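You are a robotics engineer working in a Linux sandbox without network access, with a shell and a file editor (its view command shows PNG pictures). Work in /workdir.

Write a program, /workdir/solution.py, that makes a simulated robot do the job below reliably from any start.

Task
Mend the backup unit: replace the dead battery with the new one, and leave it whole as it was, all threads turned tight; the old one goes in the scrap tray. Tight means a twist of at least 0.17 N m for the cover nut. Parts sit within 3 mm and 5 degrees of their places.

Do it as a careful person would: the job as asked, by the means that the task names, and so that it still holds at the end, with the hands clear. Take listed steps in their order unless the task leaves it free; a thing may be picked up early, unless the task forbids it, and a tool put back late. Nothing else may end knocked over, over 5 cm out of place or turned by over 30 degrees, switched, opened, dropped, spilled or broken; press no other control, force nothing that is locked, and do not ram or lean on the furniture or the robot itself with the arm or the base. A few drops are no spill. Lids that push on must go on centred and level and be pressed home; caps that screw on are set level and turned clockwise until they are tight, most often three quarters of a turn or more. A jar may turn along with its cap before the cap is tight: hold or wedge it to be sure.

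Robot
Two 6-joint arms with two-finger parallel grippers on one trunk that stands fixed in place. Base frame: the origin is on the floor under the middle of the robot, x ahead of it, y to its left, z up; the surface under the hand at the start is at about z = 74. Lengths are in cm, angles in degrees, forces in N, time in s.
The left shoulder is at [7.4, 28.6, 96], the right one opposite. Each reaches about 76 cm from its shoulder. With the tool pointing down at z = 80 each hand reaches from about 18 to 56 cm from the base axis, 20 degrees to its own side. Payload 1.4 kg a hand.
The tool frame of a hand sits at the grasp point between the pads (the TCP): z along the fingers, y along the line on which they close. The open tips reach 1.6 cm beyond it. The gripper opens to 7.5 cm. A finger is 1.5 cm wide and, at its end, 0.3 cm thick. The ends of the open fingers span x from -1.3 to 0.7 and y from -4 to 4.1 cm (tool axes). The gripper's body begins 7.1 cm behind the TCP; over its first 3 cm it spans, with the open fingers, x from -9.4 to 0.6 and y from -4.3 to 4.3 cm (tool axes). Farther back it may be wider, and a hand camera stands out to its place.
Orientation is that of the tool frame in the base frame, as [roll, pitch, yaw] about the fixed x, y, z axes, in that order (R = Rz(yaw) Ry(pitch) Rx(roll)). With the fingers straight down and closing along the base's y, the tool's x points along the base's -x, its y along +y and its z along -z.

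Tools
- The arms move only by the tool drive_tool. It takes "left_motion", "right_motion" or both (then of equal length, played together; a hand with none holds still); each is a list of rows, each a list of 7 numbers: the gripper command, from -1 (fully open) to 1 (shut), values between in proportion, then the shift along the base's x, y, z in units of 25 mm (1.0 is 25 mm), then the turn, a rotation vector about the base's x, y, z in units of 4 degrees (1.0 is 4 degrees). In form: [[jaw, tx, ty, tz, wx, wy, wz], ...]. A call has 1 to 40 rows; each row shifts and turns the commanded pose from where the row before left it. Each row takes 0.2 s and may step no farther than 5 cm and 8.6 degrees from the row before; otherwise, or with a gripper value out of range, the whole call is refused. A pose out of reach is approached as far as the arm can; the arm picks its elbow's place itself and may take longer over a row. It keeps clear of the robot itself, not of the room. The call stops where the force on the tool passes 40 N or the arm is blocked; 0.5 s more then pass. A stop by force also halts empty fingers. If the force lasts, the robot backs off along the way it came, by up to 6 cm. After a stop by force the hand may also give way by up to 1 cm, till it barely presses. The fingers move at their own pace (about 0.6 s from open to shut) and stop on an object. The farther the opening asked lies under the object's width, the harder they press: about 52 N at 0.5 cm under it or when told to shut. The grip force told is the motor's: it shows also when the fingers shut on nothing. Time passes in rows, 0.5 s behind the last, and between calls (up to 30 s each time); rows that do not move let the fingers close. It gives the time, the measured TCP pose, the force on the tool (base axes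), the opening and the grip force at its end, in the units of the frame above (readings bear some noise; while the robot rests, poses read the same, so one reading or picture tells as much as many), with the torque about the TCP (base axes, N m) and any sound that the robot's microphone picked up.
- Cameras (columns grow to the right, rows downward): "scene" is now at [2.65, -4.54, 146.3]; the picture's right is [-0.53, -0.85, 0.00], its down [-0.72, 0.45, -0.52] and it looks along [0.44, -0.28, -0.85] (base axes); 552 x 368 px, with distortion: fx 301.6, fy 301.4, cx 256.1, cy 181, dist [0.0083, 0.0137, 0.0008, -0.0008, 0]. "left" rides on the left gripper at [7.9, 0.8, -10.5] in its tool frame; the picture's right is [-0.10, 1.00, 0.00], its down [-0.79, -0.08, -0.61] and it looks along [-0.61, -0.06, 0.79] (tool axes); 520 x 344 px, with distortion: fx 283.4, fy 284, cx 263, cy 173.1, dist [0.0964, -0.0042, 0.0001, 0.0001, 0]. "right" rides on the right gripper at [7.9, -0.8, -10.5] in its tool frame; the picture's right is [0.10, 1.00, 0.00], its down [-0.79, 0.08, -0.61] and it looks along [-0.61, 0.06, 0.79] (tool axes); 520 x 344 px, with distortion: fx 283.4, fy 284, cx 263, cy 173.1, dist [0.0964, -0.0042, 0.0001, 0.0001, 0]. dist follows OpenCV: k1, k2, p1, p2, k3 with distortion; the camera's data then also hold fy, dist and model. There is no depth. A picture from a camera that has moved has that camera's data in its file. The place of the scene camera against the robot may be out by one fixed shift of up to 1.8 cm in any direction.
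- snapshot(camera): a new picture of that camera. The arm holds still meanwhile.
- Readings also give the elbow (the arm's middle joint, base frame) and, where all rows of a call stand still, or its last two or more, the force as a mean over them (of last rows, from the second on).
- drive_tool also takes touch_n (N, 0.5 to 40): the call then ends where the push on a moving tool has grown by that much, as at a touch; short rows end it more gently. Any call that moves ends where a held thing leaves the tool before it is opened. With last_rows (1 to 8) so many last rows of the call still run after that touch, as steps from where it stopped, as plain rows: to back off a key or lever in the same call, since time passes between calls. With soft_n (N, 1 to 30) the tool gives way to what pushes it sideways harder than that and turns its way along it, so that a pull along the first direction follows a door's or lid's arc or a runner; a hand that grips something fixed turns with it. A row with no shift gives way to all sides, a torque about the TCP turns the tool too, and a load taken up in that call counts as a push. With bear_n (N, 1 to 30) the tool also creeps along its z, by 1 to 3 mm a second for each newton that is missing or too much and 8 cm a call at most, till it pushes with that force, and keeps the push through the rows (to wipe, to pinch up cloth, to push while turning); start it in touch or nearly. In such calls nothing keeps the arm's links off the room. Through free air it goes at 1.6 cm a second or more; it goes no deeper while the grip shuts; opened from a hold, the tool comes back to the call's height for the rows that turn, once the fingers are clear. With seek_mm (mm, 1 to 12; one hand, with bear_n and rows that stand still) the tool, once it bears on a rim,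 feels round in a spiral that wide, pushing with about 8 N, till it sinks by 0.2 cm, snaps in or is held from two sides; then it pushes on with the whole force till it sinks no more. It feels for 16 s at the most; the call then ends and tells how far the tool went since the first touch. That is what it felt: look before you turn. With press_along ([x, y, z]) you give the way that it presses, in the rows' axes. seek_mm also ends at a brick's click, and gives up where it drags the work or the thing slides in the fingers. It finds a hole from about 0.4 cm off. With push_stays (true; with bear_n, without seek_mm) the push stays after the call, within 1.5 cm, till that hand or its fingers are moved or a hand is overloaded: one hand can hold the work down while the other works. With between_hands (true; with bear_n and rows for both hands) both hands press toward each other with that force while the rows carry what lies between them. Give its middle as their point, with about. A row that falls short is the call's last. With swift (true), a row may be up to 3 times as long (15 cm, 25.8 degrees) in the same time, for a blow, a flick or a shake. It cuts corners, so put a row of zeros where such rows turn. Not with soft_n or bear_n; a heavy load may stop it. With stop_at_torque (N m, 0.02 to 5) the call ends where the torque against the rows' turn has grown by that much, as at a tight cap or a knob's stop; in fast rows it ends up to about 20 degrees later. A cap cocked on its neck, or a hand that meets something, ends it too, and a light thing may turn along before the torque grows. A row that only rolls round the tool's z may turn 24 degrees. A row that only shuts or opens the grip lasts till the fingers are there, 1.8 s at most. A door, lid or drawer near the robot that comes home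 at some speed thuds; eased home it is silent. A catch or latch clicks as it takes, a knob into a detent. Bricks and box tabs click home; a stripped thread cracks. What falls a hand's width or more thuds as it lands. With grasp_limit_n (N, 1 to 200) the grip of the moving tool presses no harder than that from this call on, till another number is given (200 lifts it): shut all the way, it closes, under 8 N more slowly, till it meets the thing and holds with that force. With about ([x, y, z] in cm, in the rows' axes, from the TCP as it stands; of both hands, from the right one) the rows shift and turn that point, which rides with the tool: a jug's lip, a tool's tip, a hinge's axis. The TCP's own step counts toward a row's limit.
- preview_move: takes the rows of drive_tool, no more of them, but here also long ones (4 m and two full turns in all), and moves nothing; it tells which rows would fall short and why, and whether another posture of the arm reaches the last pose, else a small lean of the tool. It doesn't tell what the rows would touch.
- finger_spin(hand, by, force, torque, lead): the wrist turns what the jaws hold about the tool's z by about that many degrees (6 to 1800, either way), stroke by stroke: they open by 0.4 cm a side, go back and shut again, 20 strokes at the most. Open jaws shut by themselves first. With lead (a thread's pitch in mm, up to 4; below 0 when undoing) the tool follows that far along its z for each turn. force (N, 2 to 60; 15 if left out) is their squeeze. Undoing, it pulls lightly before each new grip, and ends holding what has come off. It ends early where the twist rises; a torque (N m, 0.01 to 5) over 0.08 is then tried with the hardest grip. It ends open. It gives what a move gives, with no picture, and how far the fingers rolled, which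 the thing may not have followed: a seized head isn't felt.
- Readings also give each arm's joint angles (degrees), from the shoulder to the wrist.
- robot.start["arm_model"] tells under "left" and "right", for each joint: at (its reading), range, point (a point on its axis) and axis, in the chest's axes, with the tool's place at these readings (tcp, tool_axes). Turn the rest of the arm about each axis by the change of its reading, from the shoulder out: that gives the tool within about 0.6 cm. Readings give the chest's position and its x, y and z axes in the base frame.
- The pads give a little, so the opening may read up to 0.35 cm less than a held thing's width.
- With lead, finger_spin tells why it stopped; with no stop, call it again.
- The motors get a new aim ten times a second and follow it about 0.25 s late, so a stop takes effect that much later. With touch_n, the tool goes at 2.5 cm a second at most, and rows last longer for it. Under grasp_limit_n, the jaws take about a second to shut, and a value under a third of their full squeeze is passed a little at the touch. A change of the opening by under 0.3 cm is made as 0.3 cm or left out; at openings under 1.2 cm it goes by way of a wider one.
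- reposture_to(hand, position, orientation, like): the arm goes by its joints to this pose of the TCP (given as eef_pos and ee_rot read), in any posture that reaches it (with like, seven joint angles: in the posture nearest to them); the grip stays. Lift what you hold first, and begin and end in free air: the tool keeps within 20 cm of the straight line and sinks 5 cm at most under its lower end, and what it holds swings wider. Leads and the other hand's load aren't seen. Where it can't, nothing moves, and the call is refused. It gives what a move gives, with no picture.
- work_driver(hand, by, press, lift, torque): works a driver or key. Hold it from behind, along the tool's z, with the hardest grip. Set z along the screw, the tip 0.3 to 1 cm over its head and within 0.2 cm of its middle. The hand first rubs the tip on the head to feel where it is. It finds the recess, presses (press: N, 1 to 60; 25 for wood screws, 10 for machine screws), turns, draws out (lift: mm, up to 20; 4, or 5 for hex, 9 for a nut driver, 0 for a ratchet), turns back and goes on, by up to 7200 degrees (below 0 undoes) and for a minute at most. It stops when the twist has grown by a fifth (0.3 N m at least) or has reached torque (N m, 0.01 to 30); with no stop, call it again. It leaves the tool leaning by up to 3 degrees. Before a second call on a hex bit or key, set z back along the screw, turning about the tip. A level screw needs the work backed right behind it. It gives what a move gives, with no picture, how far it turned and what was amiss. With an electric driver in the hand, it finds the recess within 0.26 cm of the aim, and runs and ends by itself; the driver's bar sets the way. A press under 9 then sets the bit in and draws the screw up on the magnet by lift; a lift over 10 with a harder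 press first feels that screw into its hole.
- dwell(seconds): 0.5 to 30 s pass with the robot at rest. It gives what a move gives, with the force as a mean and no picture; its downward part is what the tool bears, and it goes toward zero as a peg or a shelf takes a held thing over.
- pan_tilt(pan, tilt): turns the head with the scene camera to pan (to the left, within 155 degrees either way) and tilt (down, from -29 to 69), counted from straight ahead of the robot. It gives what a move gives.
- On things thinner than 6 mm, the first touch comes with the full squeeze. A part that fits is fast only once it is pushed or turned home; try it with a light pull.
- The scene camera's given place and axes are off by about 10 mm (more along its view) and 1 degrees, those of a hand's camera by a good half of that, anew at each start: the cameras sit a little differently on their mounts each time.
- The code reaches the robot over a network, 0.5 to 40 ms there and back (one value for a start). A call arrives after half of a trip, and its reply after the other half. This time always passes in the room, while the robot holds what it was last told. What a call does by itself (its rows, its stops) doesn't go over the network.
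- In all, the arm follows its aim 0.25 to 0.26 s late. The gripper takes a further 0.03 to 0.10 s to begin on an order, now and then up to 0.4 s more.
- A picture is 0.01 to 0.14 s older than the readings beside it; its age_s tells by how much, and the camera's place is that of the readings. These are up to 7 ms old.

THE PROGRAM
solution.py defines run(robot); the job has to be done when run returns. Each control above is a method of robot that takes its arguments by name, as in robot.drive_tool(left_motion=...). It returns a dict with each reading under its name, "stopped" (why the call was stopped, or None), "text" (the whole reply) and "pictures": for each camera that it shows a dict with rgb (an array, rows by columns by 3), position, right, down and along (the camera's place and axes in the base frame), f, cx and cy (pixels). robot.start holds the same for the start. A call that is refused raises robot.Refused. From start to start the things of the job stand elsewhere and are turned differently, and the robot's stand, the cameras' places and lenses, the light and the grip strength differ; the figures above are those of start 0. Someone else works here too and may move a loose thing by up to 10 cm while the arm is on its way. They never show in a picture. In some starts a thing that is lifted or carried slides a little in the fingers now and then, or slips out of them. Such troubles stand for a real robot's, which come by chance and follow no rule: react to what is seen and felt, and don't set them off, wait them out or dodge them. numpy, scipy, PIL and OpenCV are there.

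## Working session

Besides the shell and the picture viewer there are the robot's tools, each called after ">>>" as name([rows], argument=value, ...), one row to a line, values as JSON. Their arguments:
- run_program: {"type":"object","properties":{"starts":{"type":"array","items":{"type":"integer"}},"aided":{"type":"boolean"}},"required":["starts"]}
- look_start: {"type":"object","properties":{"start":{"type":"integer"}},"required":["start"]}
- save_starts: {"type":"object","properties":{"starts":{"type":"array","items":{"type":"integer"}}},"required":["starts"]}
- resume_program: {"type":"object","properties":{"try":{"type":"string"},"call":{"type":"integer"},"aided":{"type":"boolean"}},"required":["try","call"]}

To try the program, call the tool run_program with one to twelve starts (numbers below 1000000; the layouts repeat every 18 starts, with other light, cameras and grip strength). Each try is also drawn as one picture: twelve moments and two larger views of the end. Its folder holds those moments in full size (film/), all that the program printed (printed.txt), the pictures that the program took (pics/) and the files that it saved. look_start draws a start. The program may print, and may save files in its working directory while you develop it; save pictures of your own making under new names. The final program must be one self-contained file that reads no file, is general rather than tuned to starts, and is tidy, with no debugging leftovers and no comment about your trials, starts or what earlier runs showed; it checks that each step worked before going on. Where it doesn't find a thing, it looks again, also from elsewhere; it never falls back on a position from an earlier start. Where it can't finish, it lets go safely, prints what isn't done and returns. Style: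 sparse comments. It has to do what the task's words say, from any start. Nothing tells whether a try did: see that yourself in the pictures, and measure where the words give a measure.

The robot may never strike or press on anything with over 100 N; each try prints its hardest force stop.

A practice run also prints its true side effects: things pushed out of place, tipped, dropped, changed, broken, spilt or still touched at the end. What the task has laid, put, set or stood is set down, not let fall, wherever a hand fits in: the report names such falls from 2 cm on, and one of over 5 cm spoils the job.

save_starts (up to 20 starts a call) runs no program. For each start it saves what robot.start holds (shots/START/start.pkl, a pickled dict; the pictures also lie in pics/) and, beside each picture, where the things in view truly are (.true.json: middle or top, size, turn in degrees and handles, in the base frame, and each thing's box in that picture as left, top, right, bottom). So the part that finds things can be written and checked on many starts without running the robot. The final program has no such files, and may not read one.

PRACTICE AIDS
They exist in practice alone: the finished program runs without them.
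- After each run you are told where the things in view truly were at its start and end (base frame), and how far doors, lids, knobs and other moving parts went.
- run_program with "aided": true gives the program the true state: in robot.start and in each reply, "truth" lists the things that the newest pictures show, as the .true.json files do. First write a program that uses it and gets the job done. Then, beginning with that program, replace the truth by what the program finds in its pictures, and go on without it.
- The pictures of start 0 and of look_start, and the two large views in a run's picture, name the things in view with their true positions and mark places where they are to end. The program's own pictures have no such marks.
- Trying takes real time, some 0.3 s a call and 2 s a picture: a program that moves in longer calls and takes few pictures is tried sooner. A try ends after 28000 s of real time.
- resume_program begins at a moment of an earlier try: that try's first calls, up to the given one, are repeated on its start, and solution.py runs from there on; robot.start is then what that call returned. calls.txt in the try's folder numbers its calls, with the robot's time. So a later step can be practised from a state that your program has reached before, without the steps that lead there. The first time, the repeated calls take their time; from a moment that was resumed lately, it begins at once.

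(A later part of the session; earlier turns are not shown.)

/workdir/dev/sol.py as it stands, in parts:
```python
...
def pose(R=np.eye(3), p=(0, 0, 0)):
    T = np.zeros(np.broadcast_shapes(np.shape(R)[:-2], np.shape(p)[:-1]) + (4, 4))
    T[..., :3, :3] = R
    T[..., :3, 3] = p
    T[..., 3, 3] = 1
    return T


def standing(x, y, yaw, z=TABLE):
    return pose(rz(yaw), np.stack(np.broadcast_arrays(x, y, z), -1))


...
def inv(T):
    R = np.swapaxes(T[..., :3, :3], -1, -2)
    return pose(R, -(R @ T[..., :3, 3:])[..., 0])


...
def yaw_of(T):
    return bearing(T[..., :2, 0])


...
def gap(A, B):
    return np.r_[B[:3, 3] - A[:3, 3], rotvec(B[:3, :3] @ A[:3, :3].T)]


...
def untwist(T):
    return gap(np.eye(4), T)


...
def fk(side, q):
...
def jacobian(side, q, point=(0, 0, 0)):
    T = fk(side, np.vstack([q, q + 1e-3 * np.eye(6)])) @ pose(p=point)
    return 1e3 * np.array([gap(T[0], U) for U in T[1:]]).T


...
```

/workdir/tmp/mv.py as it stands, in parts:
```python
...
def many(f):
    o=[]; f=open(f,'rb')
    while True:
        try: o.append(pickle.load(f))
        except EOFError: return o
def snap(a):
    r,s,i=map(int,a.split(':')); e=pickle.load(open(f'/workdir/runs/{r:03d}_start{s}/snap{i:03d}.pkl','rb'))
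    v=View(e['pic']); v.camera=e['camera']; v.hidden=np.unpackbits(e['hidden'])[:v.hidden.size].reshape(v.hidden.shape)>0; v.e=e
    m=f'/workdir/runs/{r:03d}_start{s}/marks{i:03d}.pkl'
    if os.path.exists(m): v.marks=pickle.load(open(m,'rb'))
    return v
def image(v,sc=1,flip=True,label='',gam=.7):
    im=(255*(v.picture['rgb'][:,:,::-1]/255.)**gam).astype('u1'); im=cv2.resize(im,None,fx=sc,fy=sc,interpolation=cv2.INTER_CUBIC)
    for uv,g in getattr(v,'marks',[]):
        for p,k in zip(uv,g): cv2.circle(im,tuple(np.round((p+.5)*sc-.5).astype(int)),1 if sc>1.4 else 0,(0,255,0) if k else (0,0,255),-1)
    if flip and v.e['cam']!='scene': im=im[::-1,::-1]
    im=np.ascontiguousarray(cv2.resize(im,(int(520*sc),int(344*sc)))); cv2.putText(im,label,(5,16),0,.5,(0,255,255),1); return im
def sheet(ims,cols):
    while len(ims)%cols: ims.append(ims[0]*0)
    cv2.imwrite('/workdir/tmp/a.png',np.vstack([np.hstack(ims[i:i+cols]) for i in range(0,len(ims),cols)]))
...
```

View /workdir/tmp/a.png

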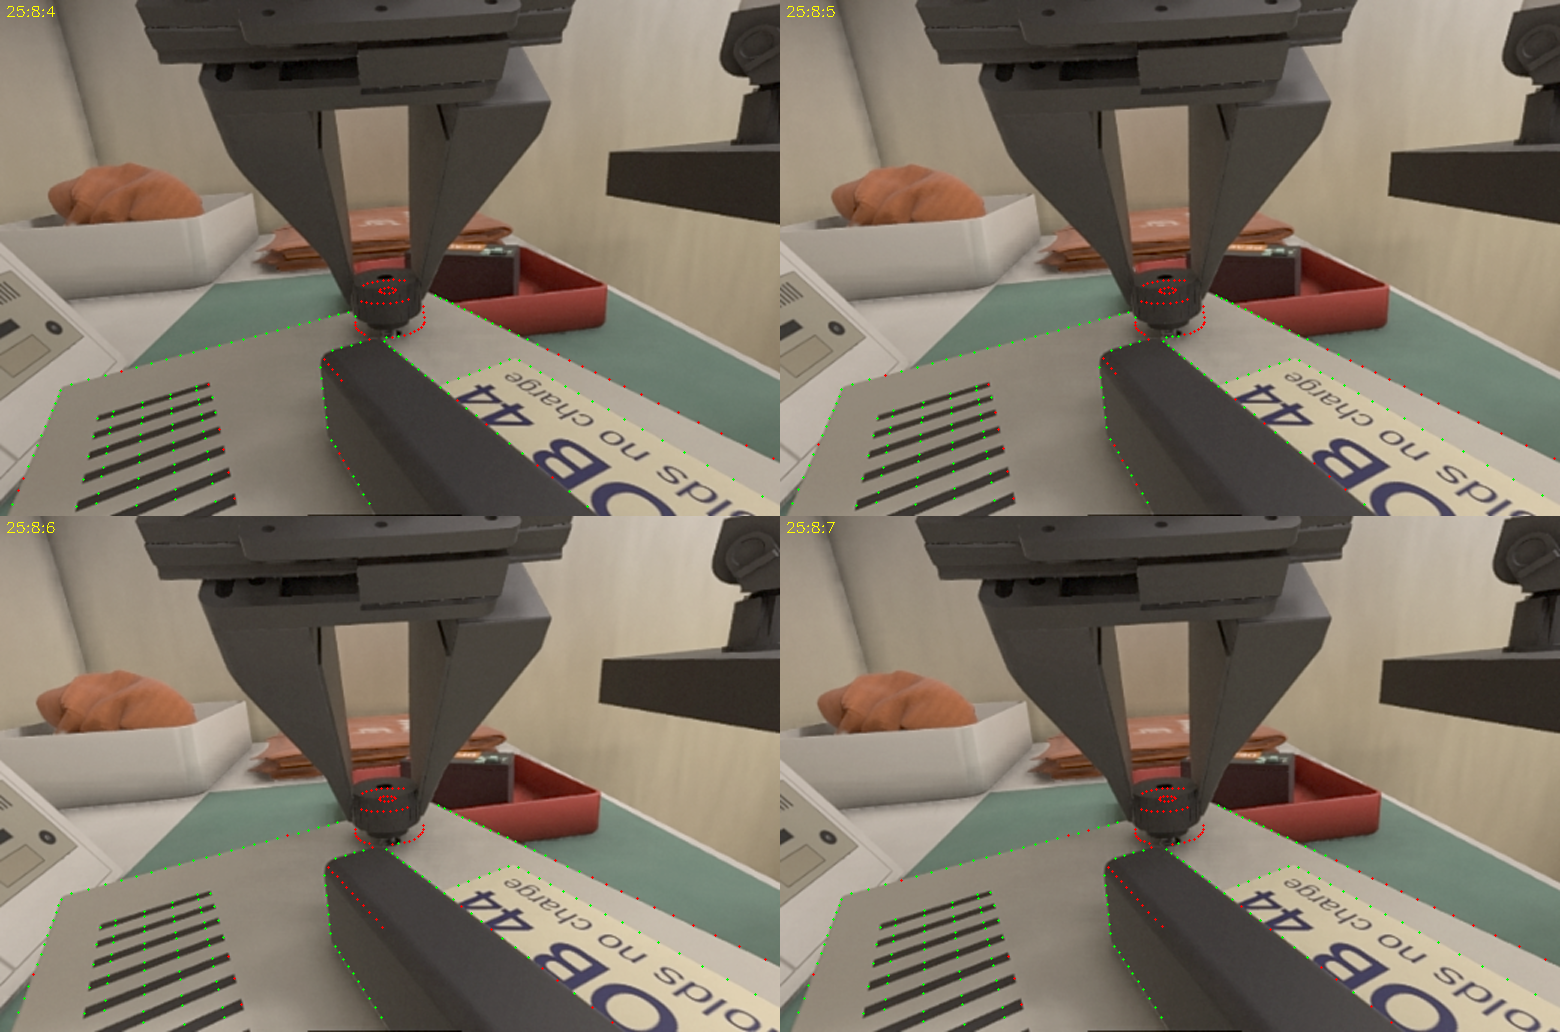

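```bash
cd /workdir && cat > tmp/t8.py <<'E'
from mv import *
mid=pose(p=[0,0,8.8])
for st in [0,1,3,6,7,9,13,16]:
    O=many(f'/workdir/runs/020_start{st}/obs.pkl')
    for h,side in (('left',1),('right',-1)):
        o=[x for x in O if x[0]==h and x[3]>.7]
        if len(o)<4: continue
        U=o[0][5]; u=np.r_[U[:2,3],yaw_of(U)]
        def res(x,u): return np.array([untwist(inv(standing(*u)@mid)@fk(side,a[1]+x[:6])@a[2]@mid) for a in o])
        W=np.array([.15,.15,.15,.4,.4,.4])
        r=least_squares(lambda x:np.r_[(res(x,u)/W).ravel(),x[:6]/5],np.zeros(6),loss='soft_l1')
        tcp=np.array([gap(fk(side,a[1]),fk(side,a[1]+r.x))[:3] for a in o])
        print(st,h,len(o),'off',r.x,'rms',np.sqrt((res(r.x,u)**2).mean(0)),'tcp err',tcp.mean(0),tcp.std(0))
        Js=np.array([jacobian(side,a[1])[:3] for a in o]).mean(0)
        r=least_squares(lambda x:np.r_[(res(x,x[6:])/W).ravel(),x[:6]/4,Js@x[:6]/.4],np.r_[np.zeros(6),u],loss='soft_l1')
        print('      free',r.x[:6],'rms',np.sqrt((res(r.x,r.x[6:])**2).mean(0)),'U',r.x[6:]-u)
E
cd tmp && python t8.py
```

```text
0 left 9 off [-0.39  0.72 -1.61  1.3  -1.05  0.45] rms [0.14 0.05 0.07 0.1  0.17 0.23] tcp err [-0.14  0.04  0.05] [0.07 0.05 0.11]
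      free [-0.39  0.93 -1.88  1.22 -1.07  0.52] rms [0.13 0.04 0.08 0.1  0.12 0.21] U [ 0.19 -0.07  0.  ]
1 left 7 off [ 0.55  0.73 -1.15  1.71  1.83  3.15] rms [0.25 0.18 0.12 0.21 0.4  0.07] tcp err [-0.22 -0.07 -0.07] [0.2  0.14 0.17]
      free [ 0.43 -0.49  0.7   1.2   1.86  2.89] rms [0.1  0.05 0.07 0.18 0.38 0.05] U [-0.7   0.04 -0.16]
1 right 4 off [-0.75  0.72 -0.38  1.73 -0.62 -0.  ] rms [0.05 0.14 0.03 0.18 0.15 0.09] tcp err [ 0.24 -0.74 -0.9 ] [0.12 0.03 0.03]
      free [-0.21  0.51 -0.12  1.73 -0.5   0.17] rms [0.03 0.13 0.05 0.15 0.11 0.06] U [-0.64  0.28  0.28]
3 left 8 off [ 0.1  -0.07  0.02  0.19 -0.11 -2.76] rms [0.08 0.09 0.05 0.11 0.08 0.12] tcp err [-0.05  0.03  0.03] [0.16 0.09 0.02]
      free [ 0.12 -0.35  0.43  0.09 -0.09 -2.65] rms [0.07 0.06 0.05 0.09 0.07 0.11] U [-0.16  0.01  0.11]
6 left 6 off [ 0.32 -1.3   1.74 -1.74  1.15 -2.23] rms [0.1  0.1  0.15 0.18 0.19 0.12] tcp err [ 0.02  0.19 -0.03] [0.08 0.08 0.12]
      free [ 0.65 -0.52  0.5  -1.38  1.13 -2.27] rms [0.11 0.06 0.07 0.16 0.18 0.11] U [ 0.33 -0.25 -0.44]
7 left 7 off [ 0.51 -0.39  0.6  -0.68  0.5  -4.83] rms [0.1  0.09 0.09 0.19 0.17 0.15] tcp err [-0.03  0.02  0.04] [0.25 0.2  0.03]
      free [ 0.5  -0.27  0.42 -0.65  0.5  -4.8 ] rms [0.1  0.09 0.08 0.19 0.18 0.15] U [ 0.07 -0.03  0.04]
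9 left 7 off [ 0.7  -0.06 -0.11  0.59  1.87  0.2 ] rms [0.1  0.07 0.06 0.19 0.17 0.12] tcp err [-0.18  0.08  0.04] [0.04 0.05 0.13]
      free [ 0.79 -0.4   0.32  0.53  1.8  -0.15] rms [0.09 0.05 0.02 0.17 0.16 0.11] U [-0.21 -0.08 -0.48]
13 left 6 off [-0.37  5.4  -8.48  5.23  0.42  2.82] rms [0.59 0.42 0.57 0.22 0.47 0.19] tcp err [ 1.28 -0.26 -0.06] [0.46 0.53 0.43]
      free [0.34 0.12 0.03 2.16 0.49 2.08] rms [0.1  0.08 0.04 0.19 0.12 0.16] U [-2.13  0.41 -1.51]
16 left 7 off [ 0.38 -0.88  0.96 -0.71  0.89  0.57] rms [0.08 0.07 0.07 0.23 0.18 0.19] tcp err [-0.13 -0.05  0.09] [0.05 0.05 0.12]
      free [ 0.34 -0.73  0.75 -0.6   0.87  0.14] rms [0.1  0.06 0.06 0.14 0.19 0.12] U [ 0.03  0.05 -0.42]
16 right 5 off [-0.45 -0.28  0.94 -0.57 -1.27 -0.9 ] rms [0.08 0.04 0.03 0.07 0.19 0.11] tcp err [ 0.1  -0.2  -0.21] [0.04 0.05 0.06]
      free [-0.21  0.32 -0.08 -0.24 -0.96 -0.55] rms [0.05 0.03 0.03 0.06 0.06 0.09] U [-0.    0.28 -0.28]
```

```bash
cd /workdir && grep -E 'calibration|snap' runs/024_start10/log.txt | sed -n '15,34p' | cut -c1-120 | paste - -; grep -E 'calibration' runs/024_start12/log.txt | cut -c1-120; python tmp/mv.py 3 1 24:10:8 24:10:9 24:10:10 24:10:11 24:10:12 24:10:13 24:8:8 24:8:9 24:8:10
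```

```text
30 53 snap 8 right	30 53 calibration view 0.38 [ 0.78  2.69  0.22 -0.26  1.08  0.65]
32 56 snap 9 right	32 56 calibration view 0.35 [-0.41  4.18  0.52  3.03  0.16  6.3 ]
34 59 snap 10 right	34 59 calibration view 0.38 [ 3.    4.38 -0.06  1.2   1.15  2.68]
36 62 snap 11 right	36 62 calibration view 0.46 [ 0.99  2.18  1.1   1.01 -1.21  1.19]
38 65 snap 12 right	38 65 calibration view 0.36 [ 0.45  3.08  0.35  0.28 -1.37  0.64]
40 68 snap 13 right	40 68 calibration view 0.28 [0.62 5.07 0.45 2.91 0.49 4.22]
42 70 snap 14 right	42 70 calibration view 0.39 [ 1.45  2.75  0.27 -0.45  0.03  0.06]
44 72 snap 15 right	44 72 calibration view 0.48 [ 1.23  2.15  0.89  1.54 -1.82  1.11]
46 75 snap 16 right	46 75 calibration view 0.46 [1.17 3.04 0.47 0.52 1.4  1.6 ]
48 78 snap 17 right	51 86 snap 18 left
17 20 calibration view 0.40 [-1.99 -0.01 -0.57 -3.22  0.8   2.8 ]
19 23 calibration view 0.21 [-6.19  0.82 -0.01 -0.59 -0.37 -1.88]
21 28 calibration view 0.89 [-0.14  1.42  0.25  2.52  2.84  0.86]
23 31 calibration view 0.25 [-3.49 -1.41 -0.26 -0.66  1.7  12.03]
25 36 calibration view 0.92 [-1.59 -1.39 -0.46 -1.69  5.79  1.9 ]
27 43 calibration view 0.82 [-0.03  0.21 -0.05  0.08 -0.01  0.44]
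29 46 calibration view 0.85 [-0.09 -0.16 -0.35  0.13  0.07 -0.13]
31 50 calibration view 0.90 [ 0.04  0.02  0.07 -0.04 -0.19 -0.41]
33 55 calibration view 0.93 [ 0.21  0.02 -0.02 -0.3  -0.32  0.28]
36 65 calibration view 0.38 [-2.9   1.96  0.31 -0.2   1.52  0.59]
38 68 calibration view 0.58 [-2.35  1.4   0.11 -4.35  4.05 -0.29]
40 71 calibration view 0.42 [-3.55  1.89  0.63  0.21  0.39  0.11]
42 74 calibration view 0.49 [-2.85  1.59  0.56 -1.27  1.46  0.05]
44 76 calibration view 0.42 [-2.62  2.2   0.18 -0.79  1.7   0.41]
46 77 calibration view 0.48 [-2.03  1.5   0.16 -0.11  1.61  0.68]
48 79 calibration view 0.95 [-2.37  1.19  1.02  1.89 -0.53  0.31]
50 81 calibration view 0.95 [ 0.17  0.41  0.41  2.14 -1.62 -0.47]
52 83 calibration view 0.91 [ 0.27 -0.08  0.33  1.57 -1.27 -0.41]
```

View /workdir/tmp/a.png

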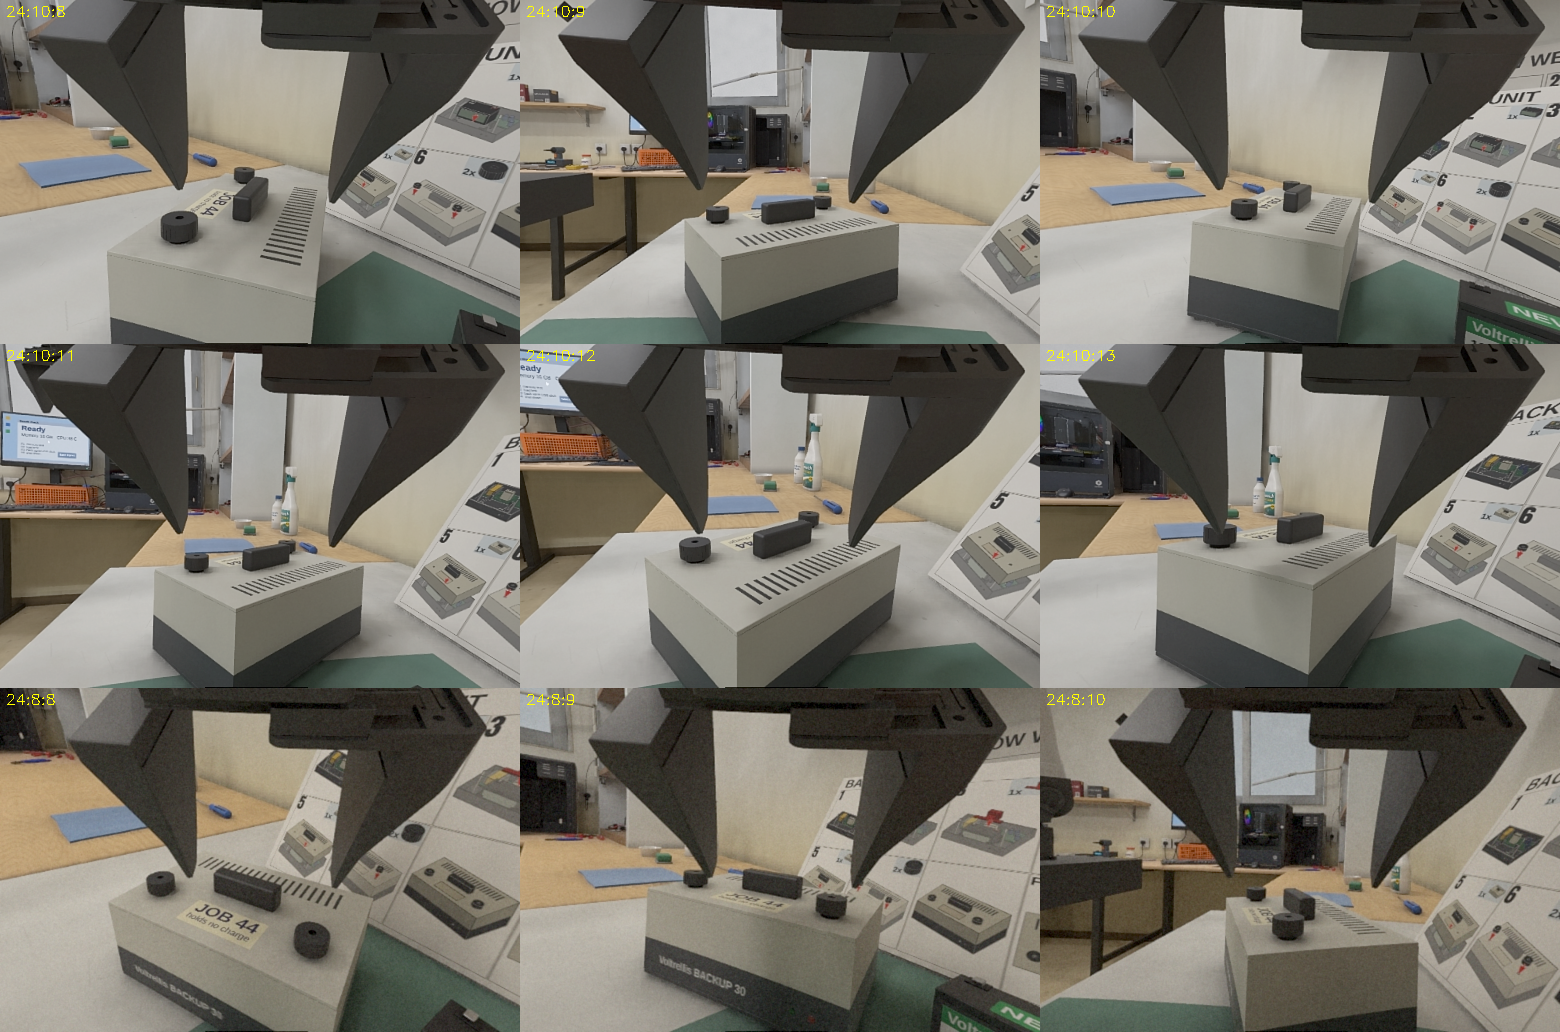

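```bash
cd /workdir && grep -E -B1 'gauge (new|dead|contact)|see scrap' runs/024_start8/log.txt | grep -E 'snap|gauge|scrap' | cut -c1-70 | tr '\n' ';' | cut -c1-2500
```

```text
40 76 snap 13 right;40 76 see scrap tray 1.20 fit 0.68 247 like 0.62 [ 0.31 -0.63 -0.13 -0;52 92 snap 16 right;52 92 gauge new battery fit 0.45 51 in tool [ 0.03  0.03  0.05 -0.13  ;54 96 snap 17 right;54 96 gauge new battery fit 0.59 51 in tool [ 0.    0.    0.02 -0.15  ;315 493 snap 40 left;315 493 gauge contact bridge fit 0.33 163 in tool [ 0.04  0.01 -0.24  ;317 496 snap 41 left;317 496 gauge contact bridge fit 0.26 165 in tool [ 0.27  0.03 -0.36  ;333 513 snap 44 left;333 513 gauge dead battery fit 0.41 110 in tool [-0.    0.01 -0.05 -0.;335 517 snap 45 left;335 517 gauge dead battery fit 0.33 116 in tool [-0.01  0.01 -0.03  0.;335 517 see scrap tray 1.20 fit 0.47 138 like 0.51 [-0.03  0.06  0.63 ;335 517 see scrap tray 3 fit 0.49 182 like 0.69 [ 2.83  0.14  0.2  -0.;340 533 snap 47 left;340 533 gauge dead battery fit 0.28 115 in tool [-0.05  0.03  0.06  0.;340 533 see scrap tray 1.20 fit 0.30 128 like 0.52 [ 0.03 -0.18  0.22 ;340 533 see scrap tray 3 fit 0.53 180 like 0.64 [ 2.98 -0.03  0.25 -0.;364 558 snap 51 left;364 558 gauge new battery fit 0.63 182 in tool [-0.07 -0.04  0.16  0.8;366 560 snap 52 left;366 560 gauge new battery fit 0.57 181 in tool [-0.01  0.01  0.   -0.5;368 562 snap 53 left;368 562 gauge new battery fit 0.45 178 in tool [ 0.09 -0.   -0.13 -0.6;396 589 snap 57 left;396 589 gauge contact bridge fit 0.51 165 in tool [ 0.12  0.01  0.03  ;398 592 snap 58 left;398 592 gauge contact bridge fit 0.61 165 in tool [ 0.    0.   -0.12  ;400 593 snap 59 left;400 593 gauge contact bridge fit 0.56 165 in tool [ 0.    0.01 -0.02 -;
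```

```bash
cd /workdir && python tmp/mv.py 3 1.25 24:8:13 24:8:15 24:8:16 24:8:40 24:8:44 24:8:45 24:8:51 24:8:53 24:8:59
```

```text
(no output)
```

View /workdir/tmp/a.png

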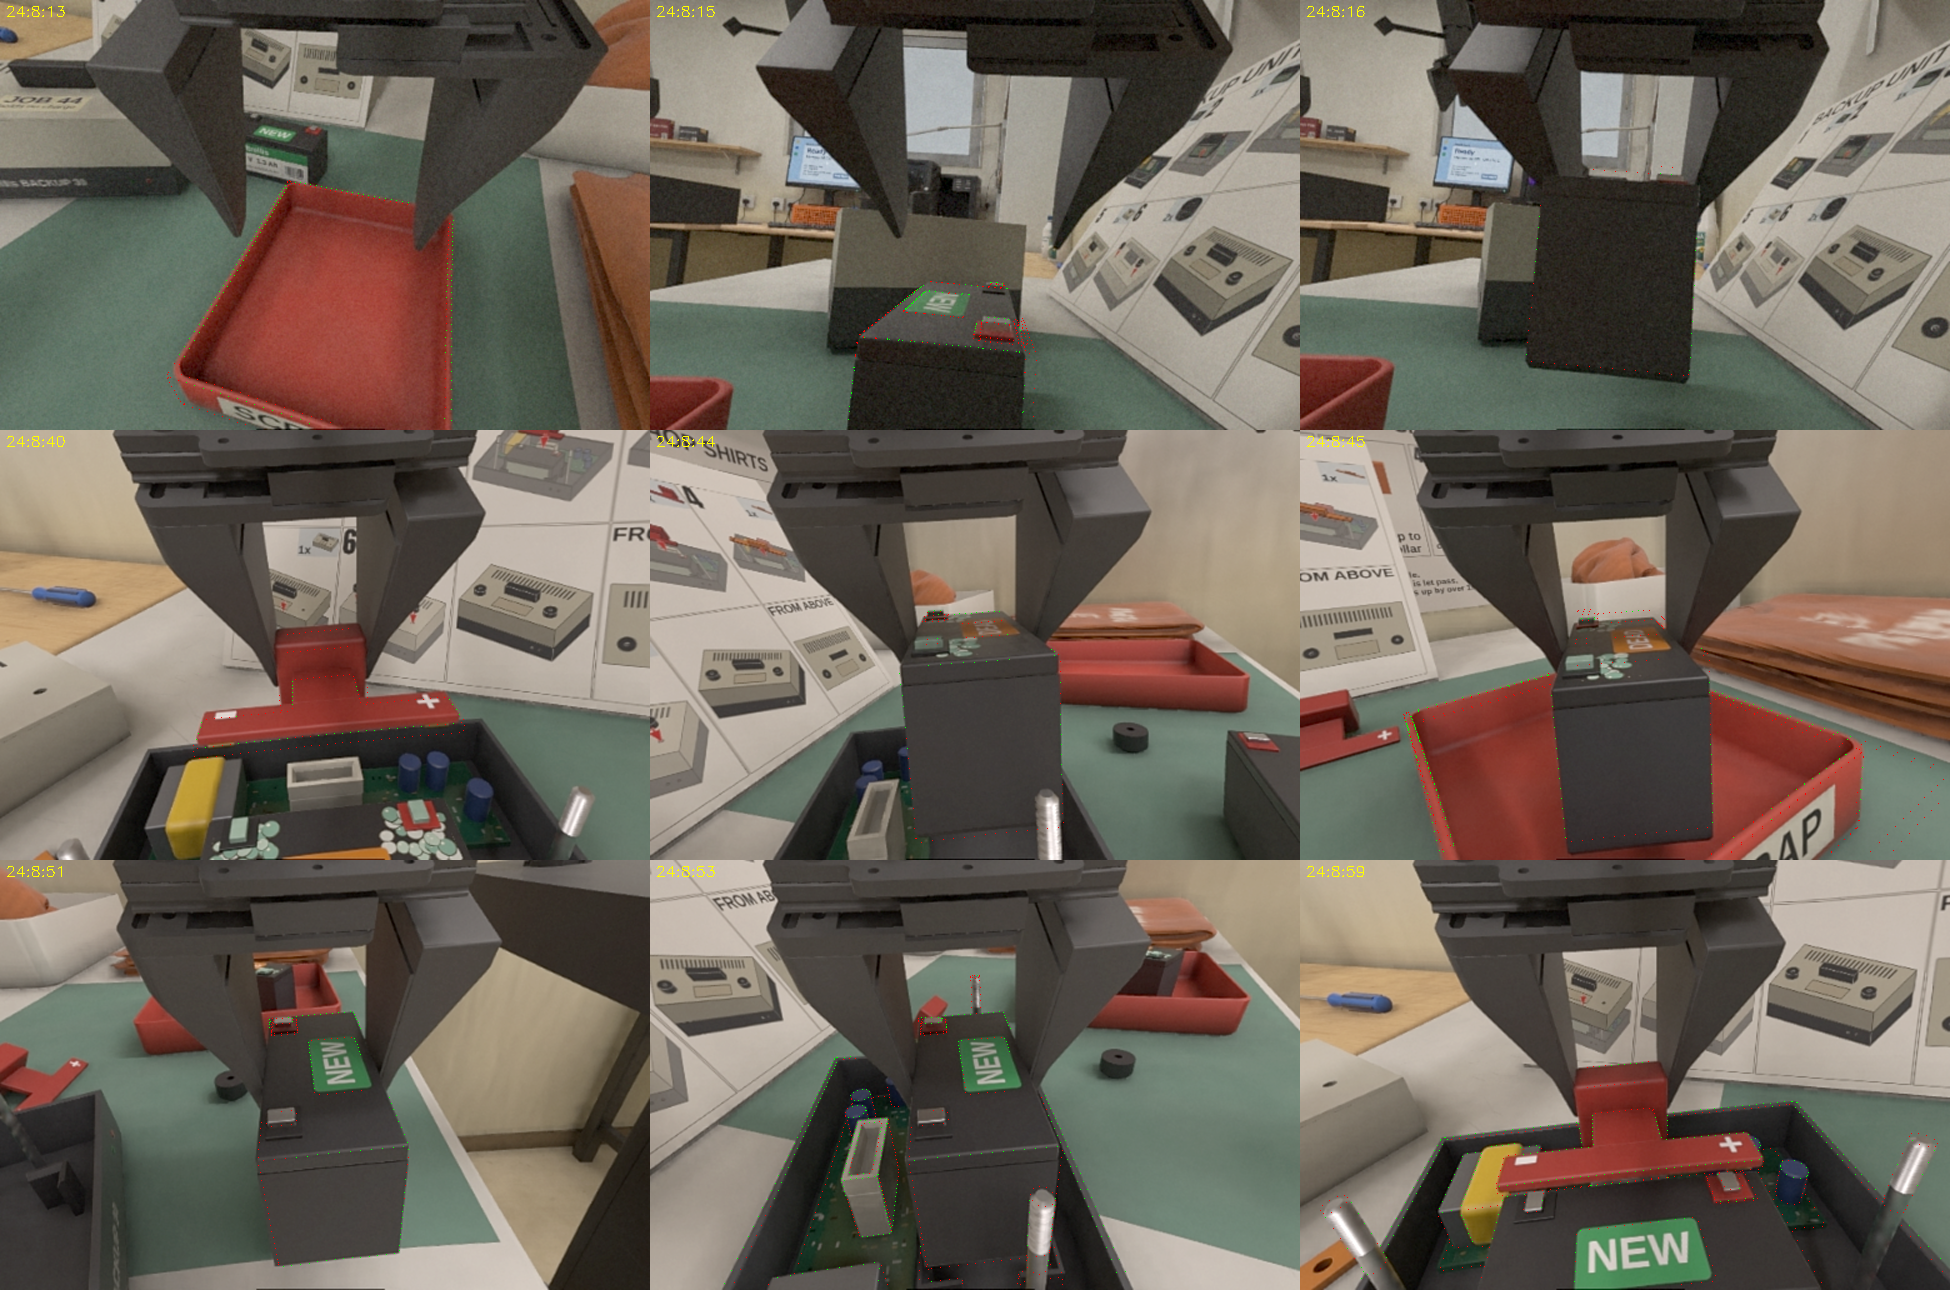

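```bash
cd /workdir && cat > tmp/z.py <<'E'
from mv import *
def crop(a,x,y,w,h,sc,marks=True,gam=.55):
    v=snap(a) if isinstance(a,str) else a
    if marks and hasattr(v,'marks'): v.marks=v.marks[-1:] if marks is True else [v.marks[marks-1]]
    else: v.marks=[]
    im=image(v,sc,gam=gam); return im[int(y*sc):int((y+h)*sc),int(x*sc):int((x+w)*sc)]
if __name__=='__main__':
    sheet([crop('24:8:51',180,110,170,230,3.6),crop('24:8:16',165,110,170,230,3.6),crop('24:8:44',175,110,170,230,3.6)],3)
    a=cv2.imread('/workdir/tmp/a.png')
    sheet([crop('24:8:40',140,140,255,130,3.6),crop('24:8:59',135,150,255,130,3.6,1)],2)
    b=cv2.imread('/workdir/tmp/a.png'); w=min(a.shape[1],b.shape[1])
    cv2.imwrite('/workdir/tmp/a.png',np.vstack([a[:,:w],b[:,:w]]))
E
cd tmp && python z.py
```

```text
(no output)
```

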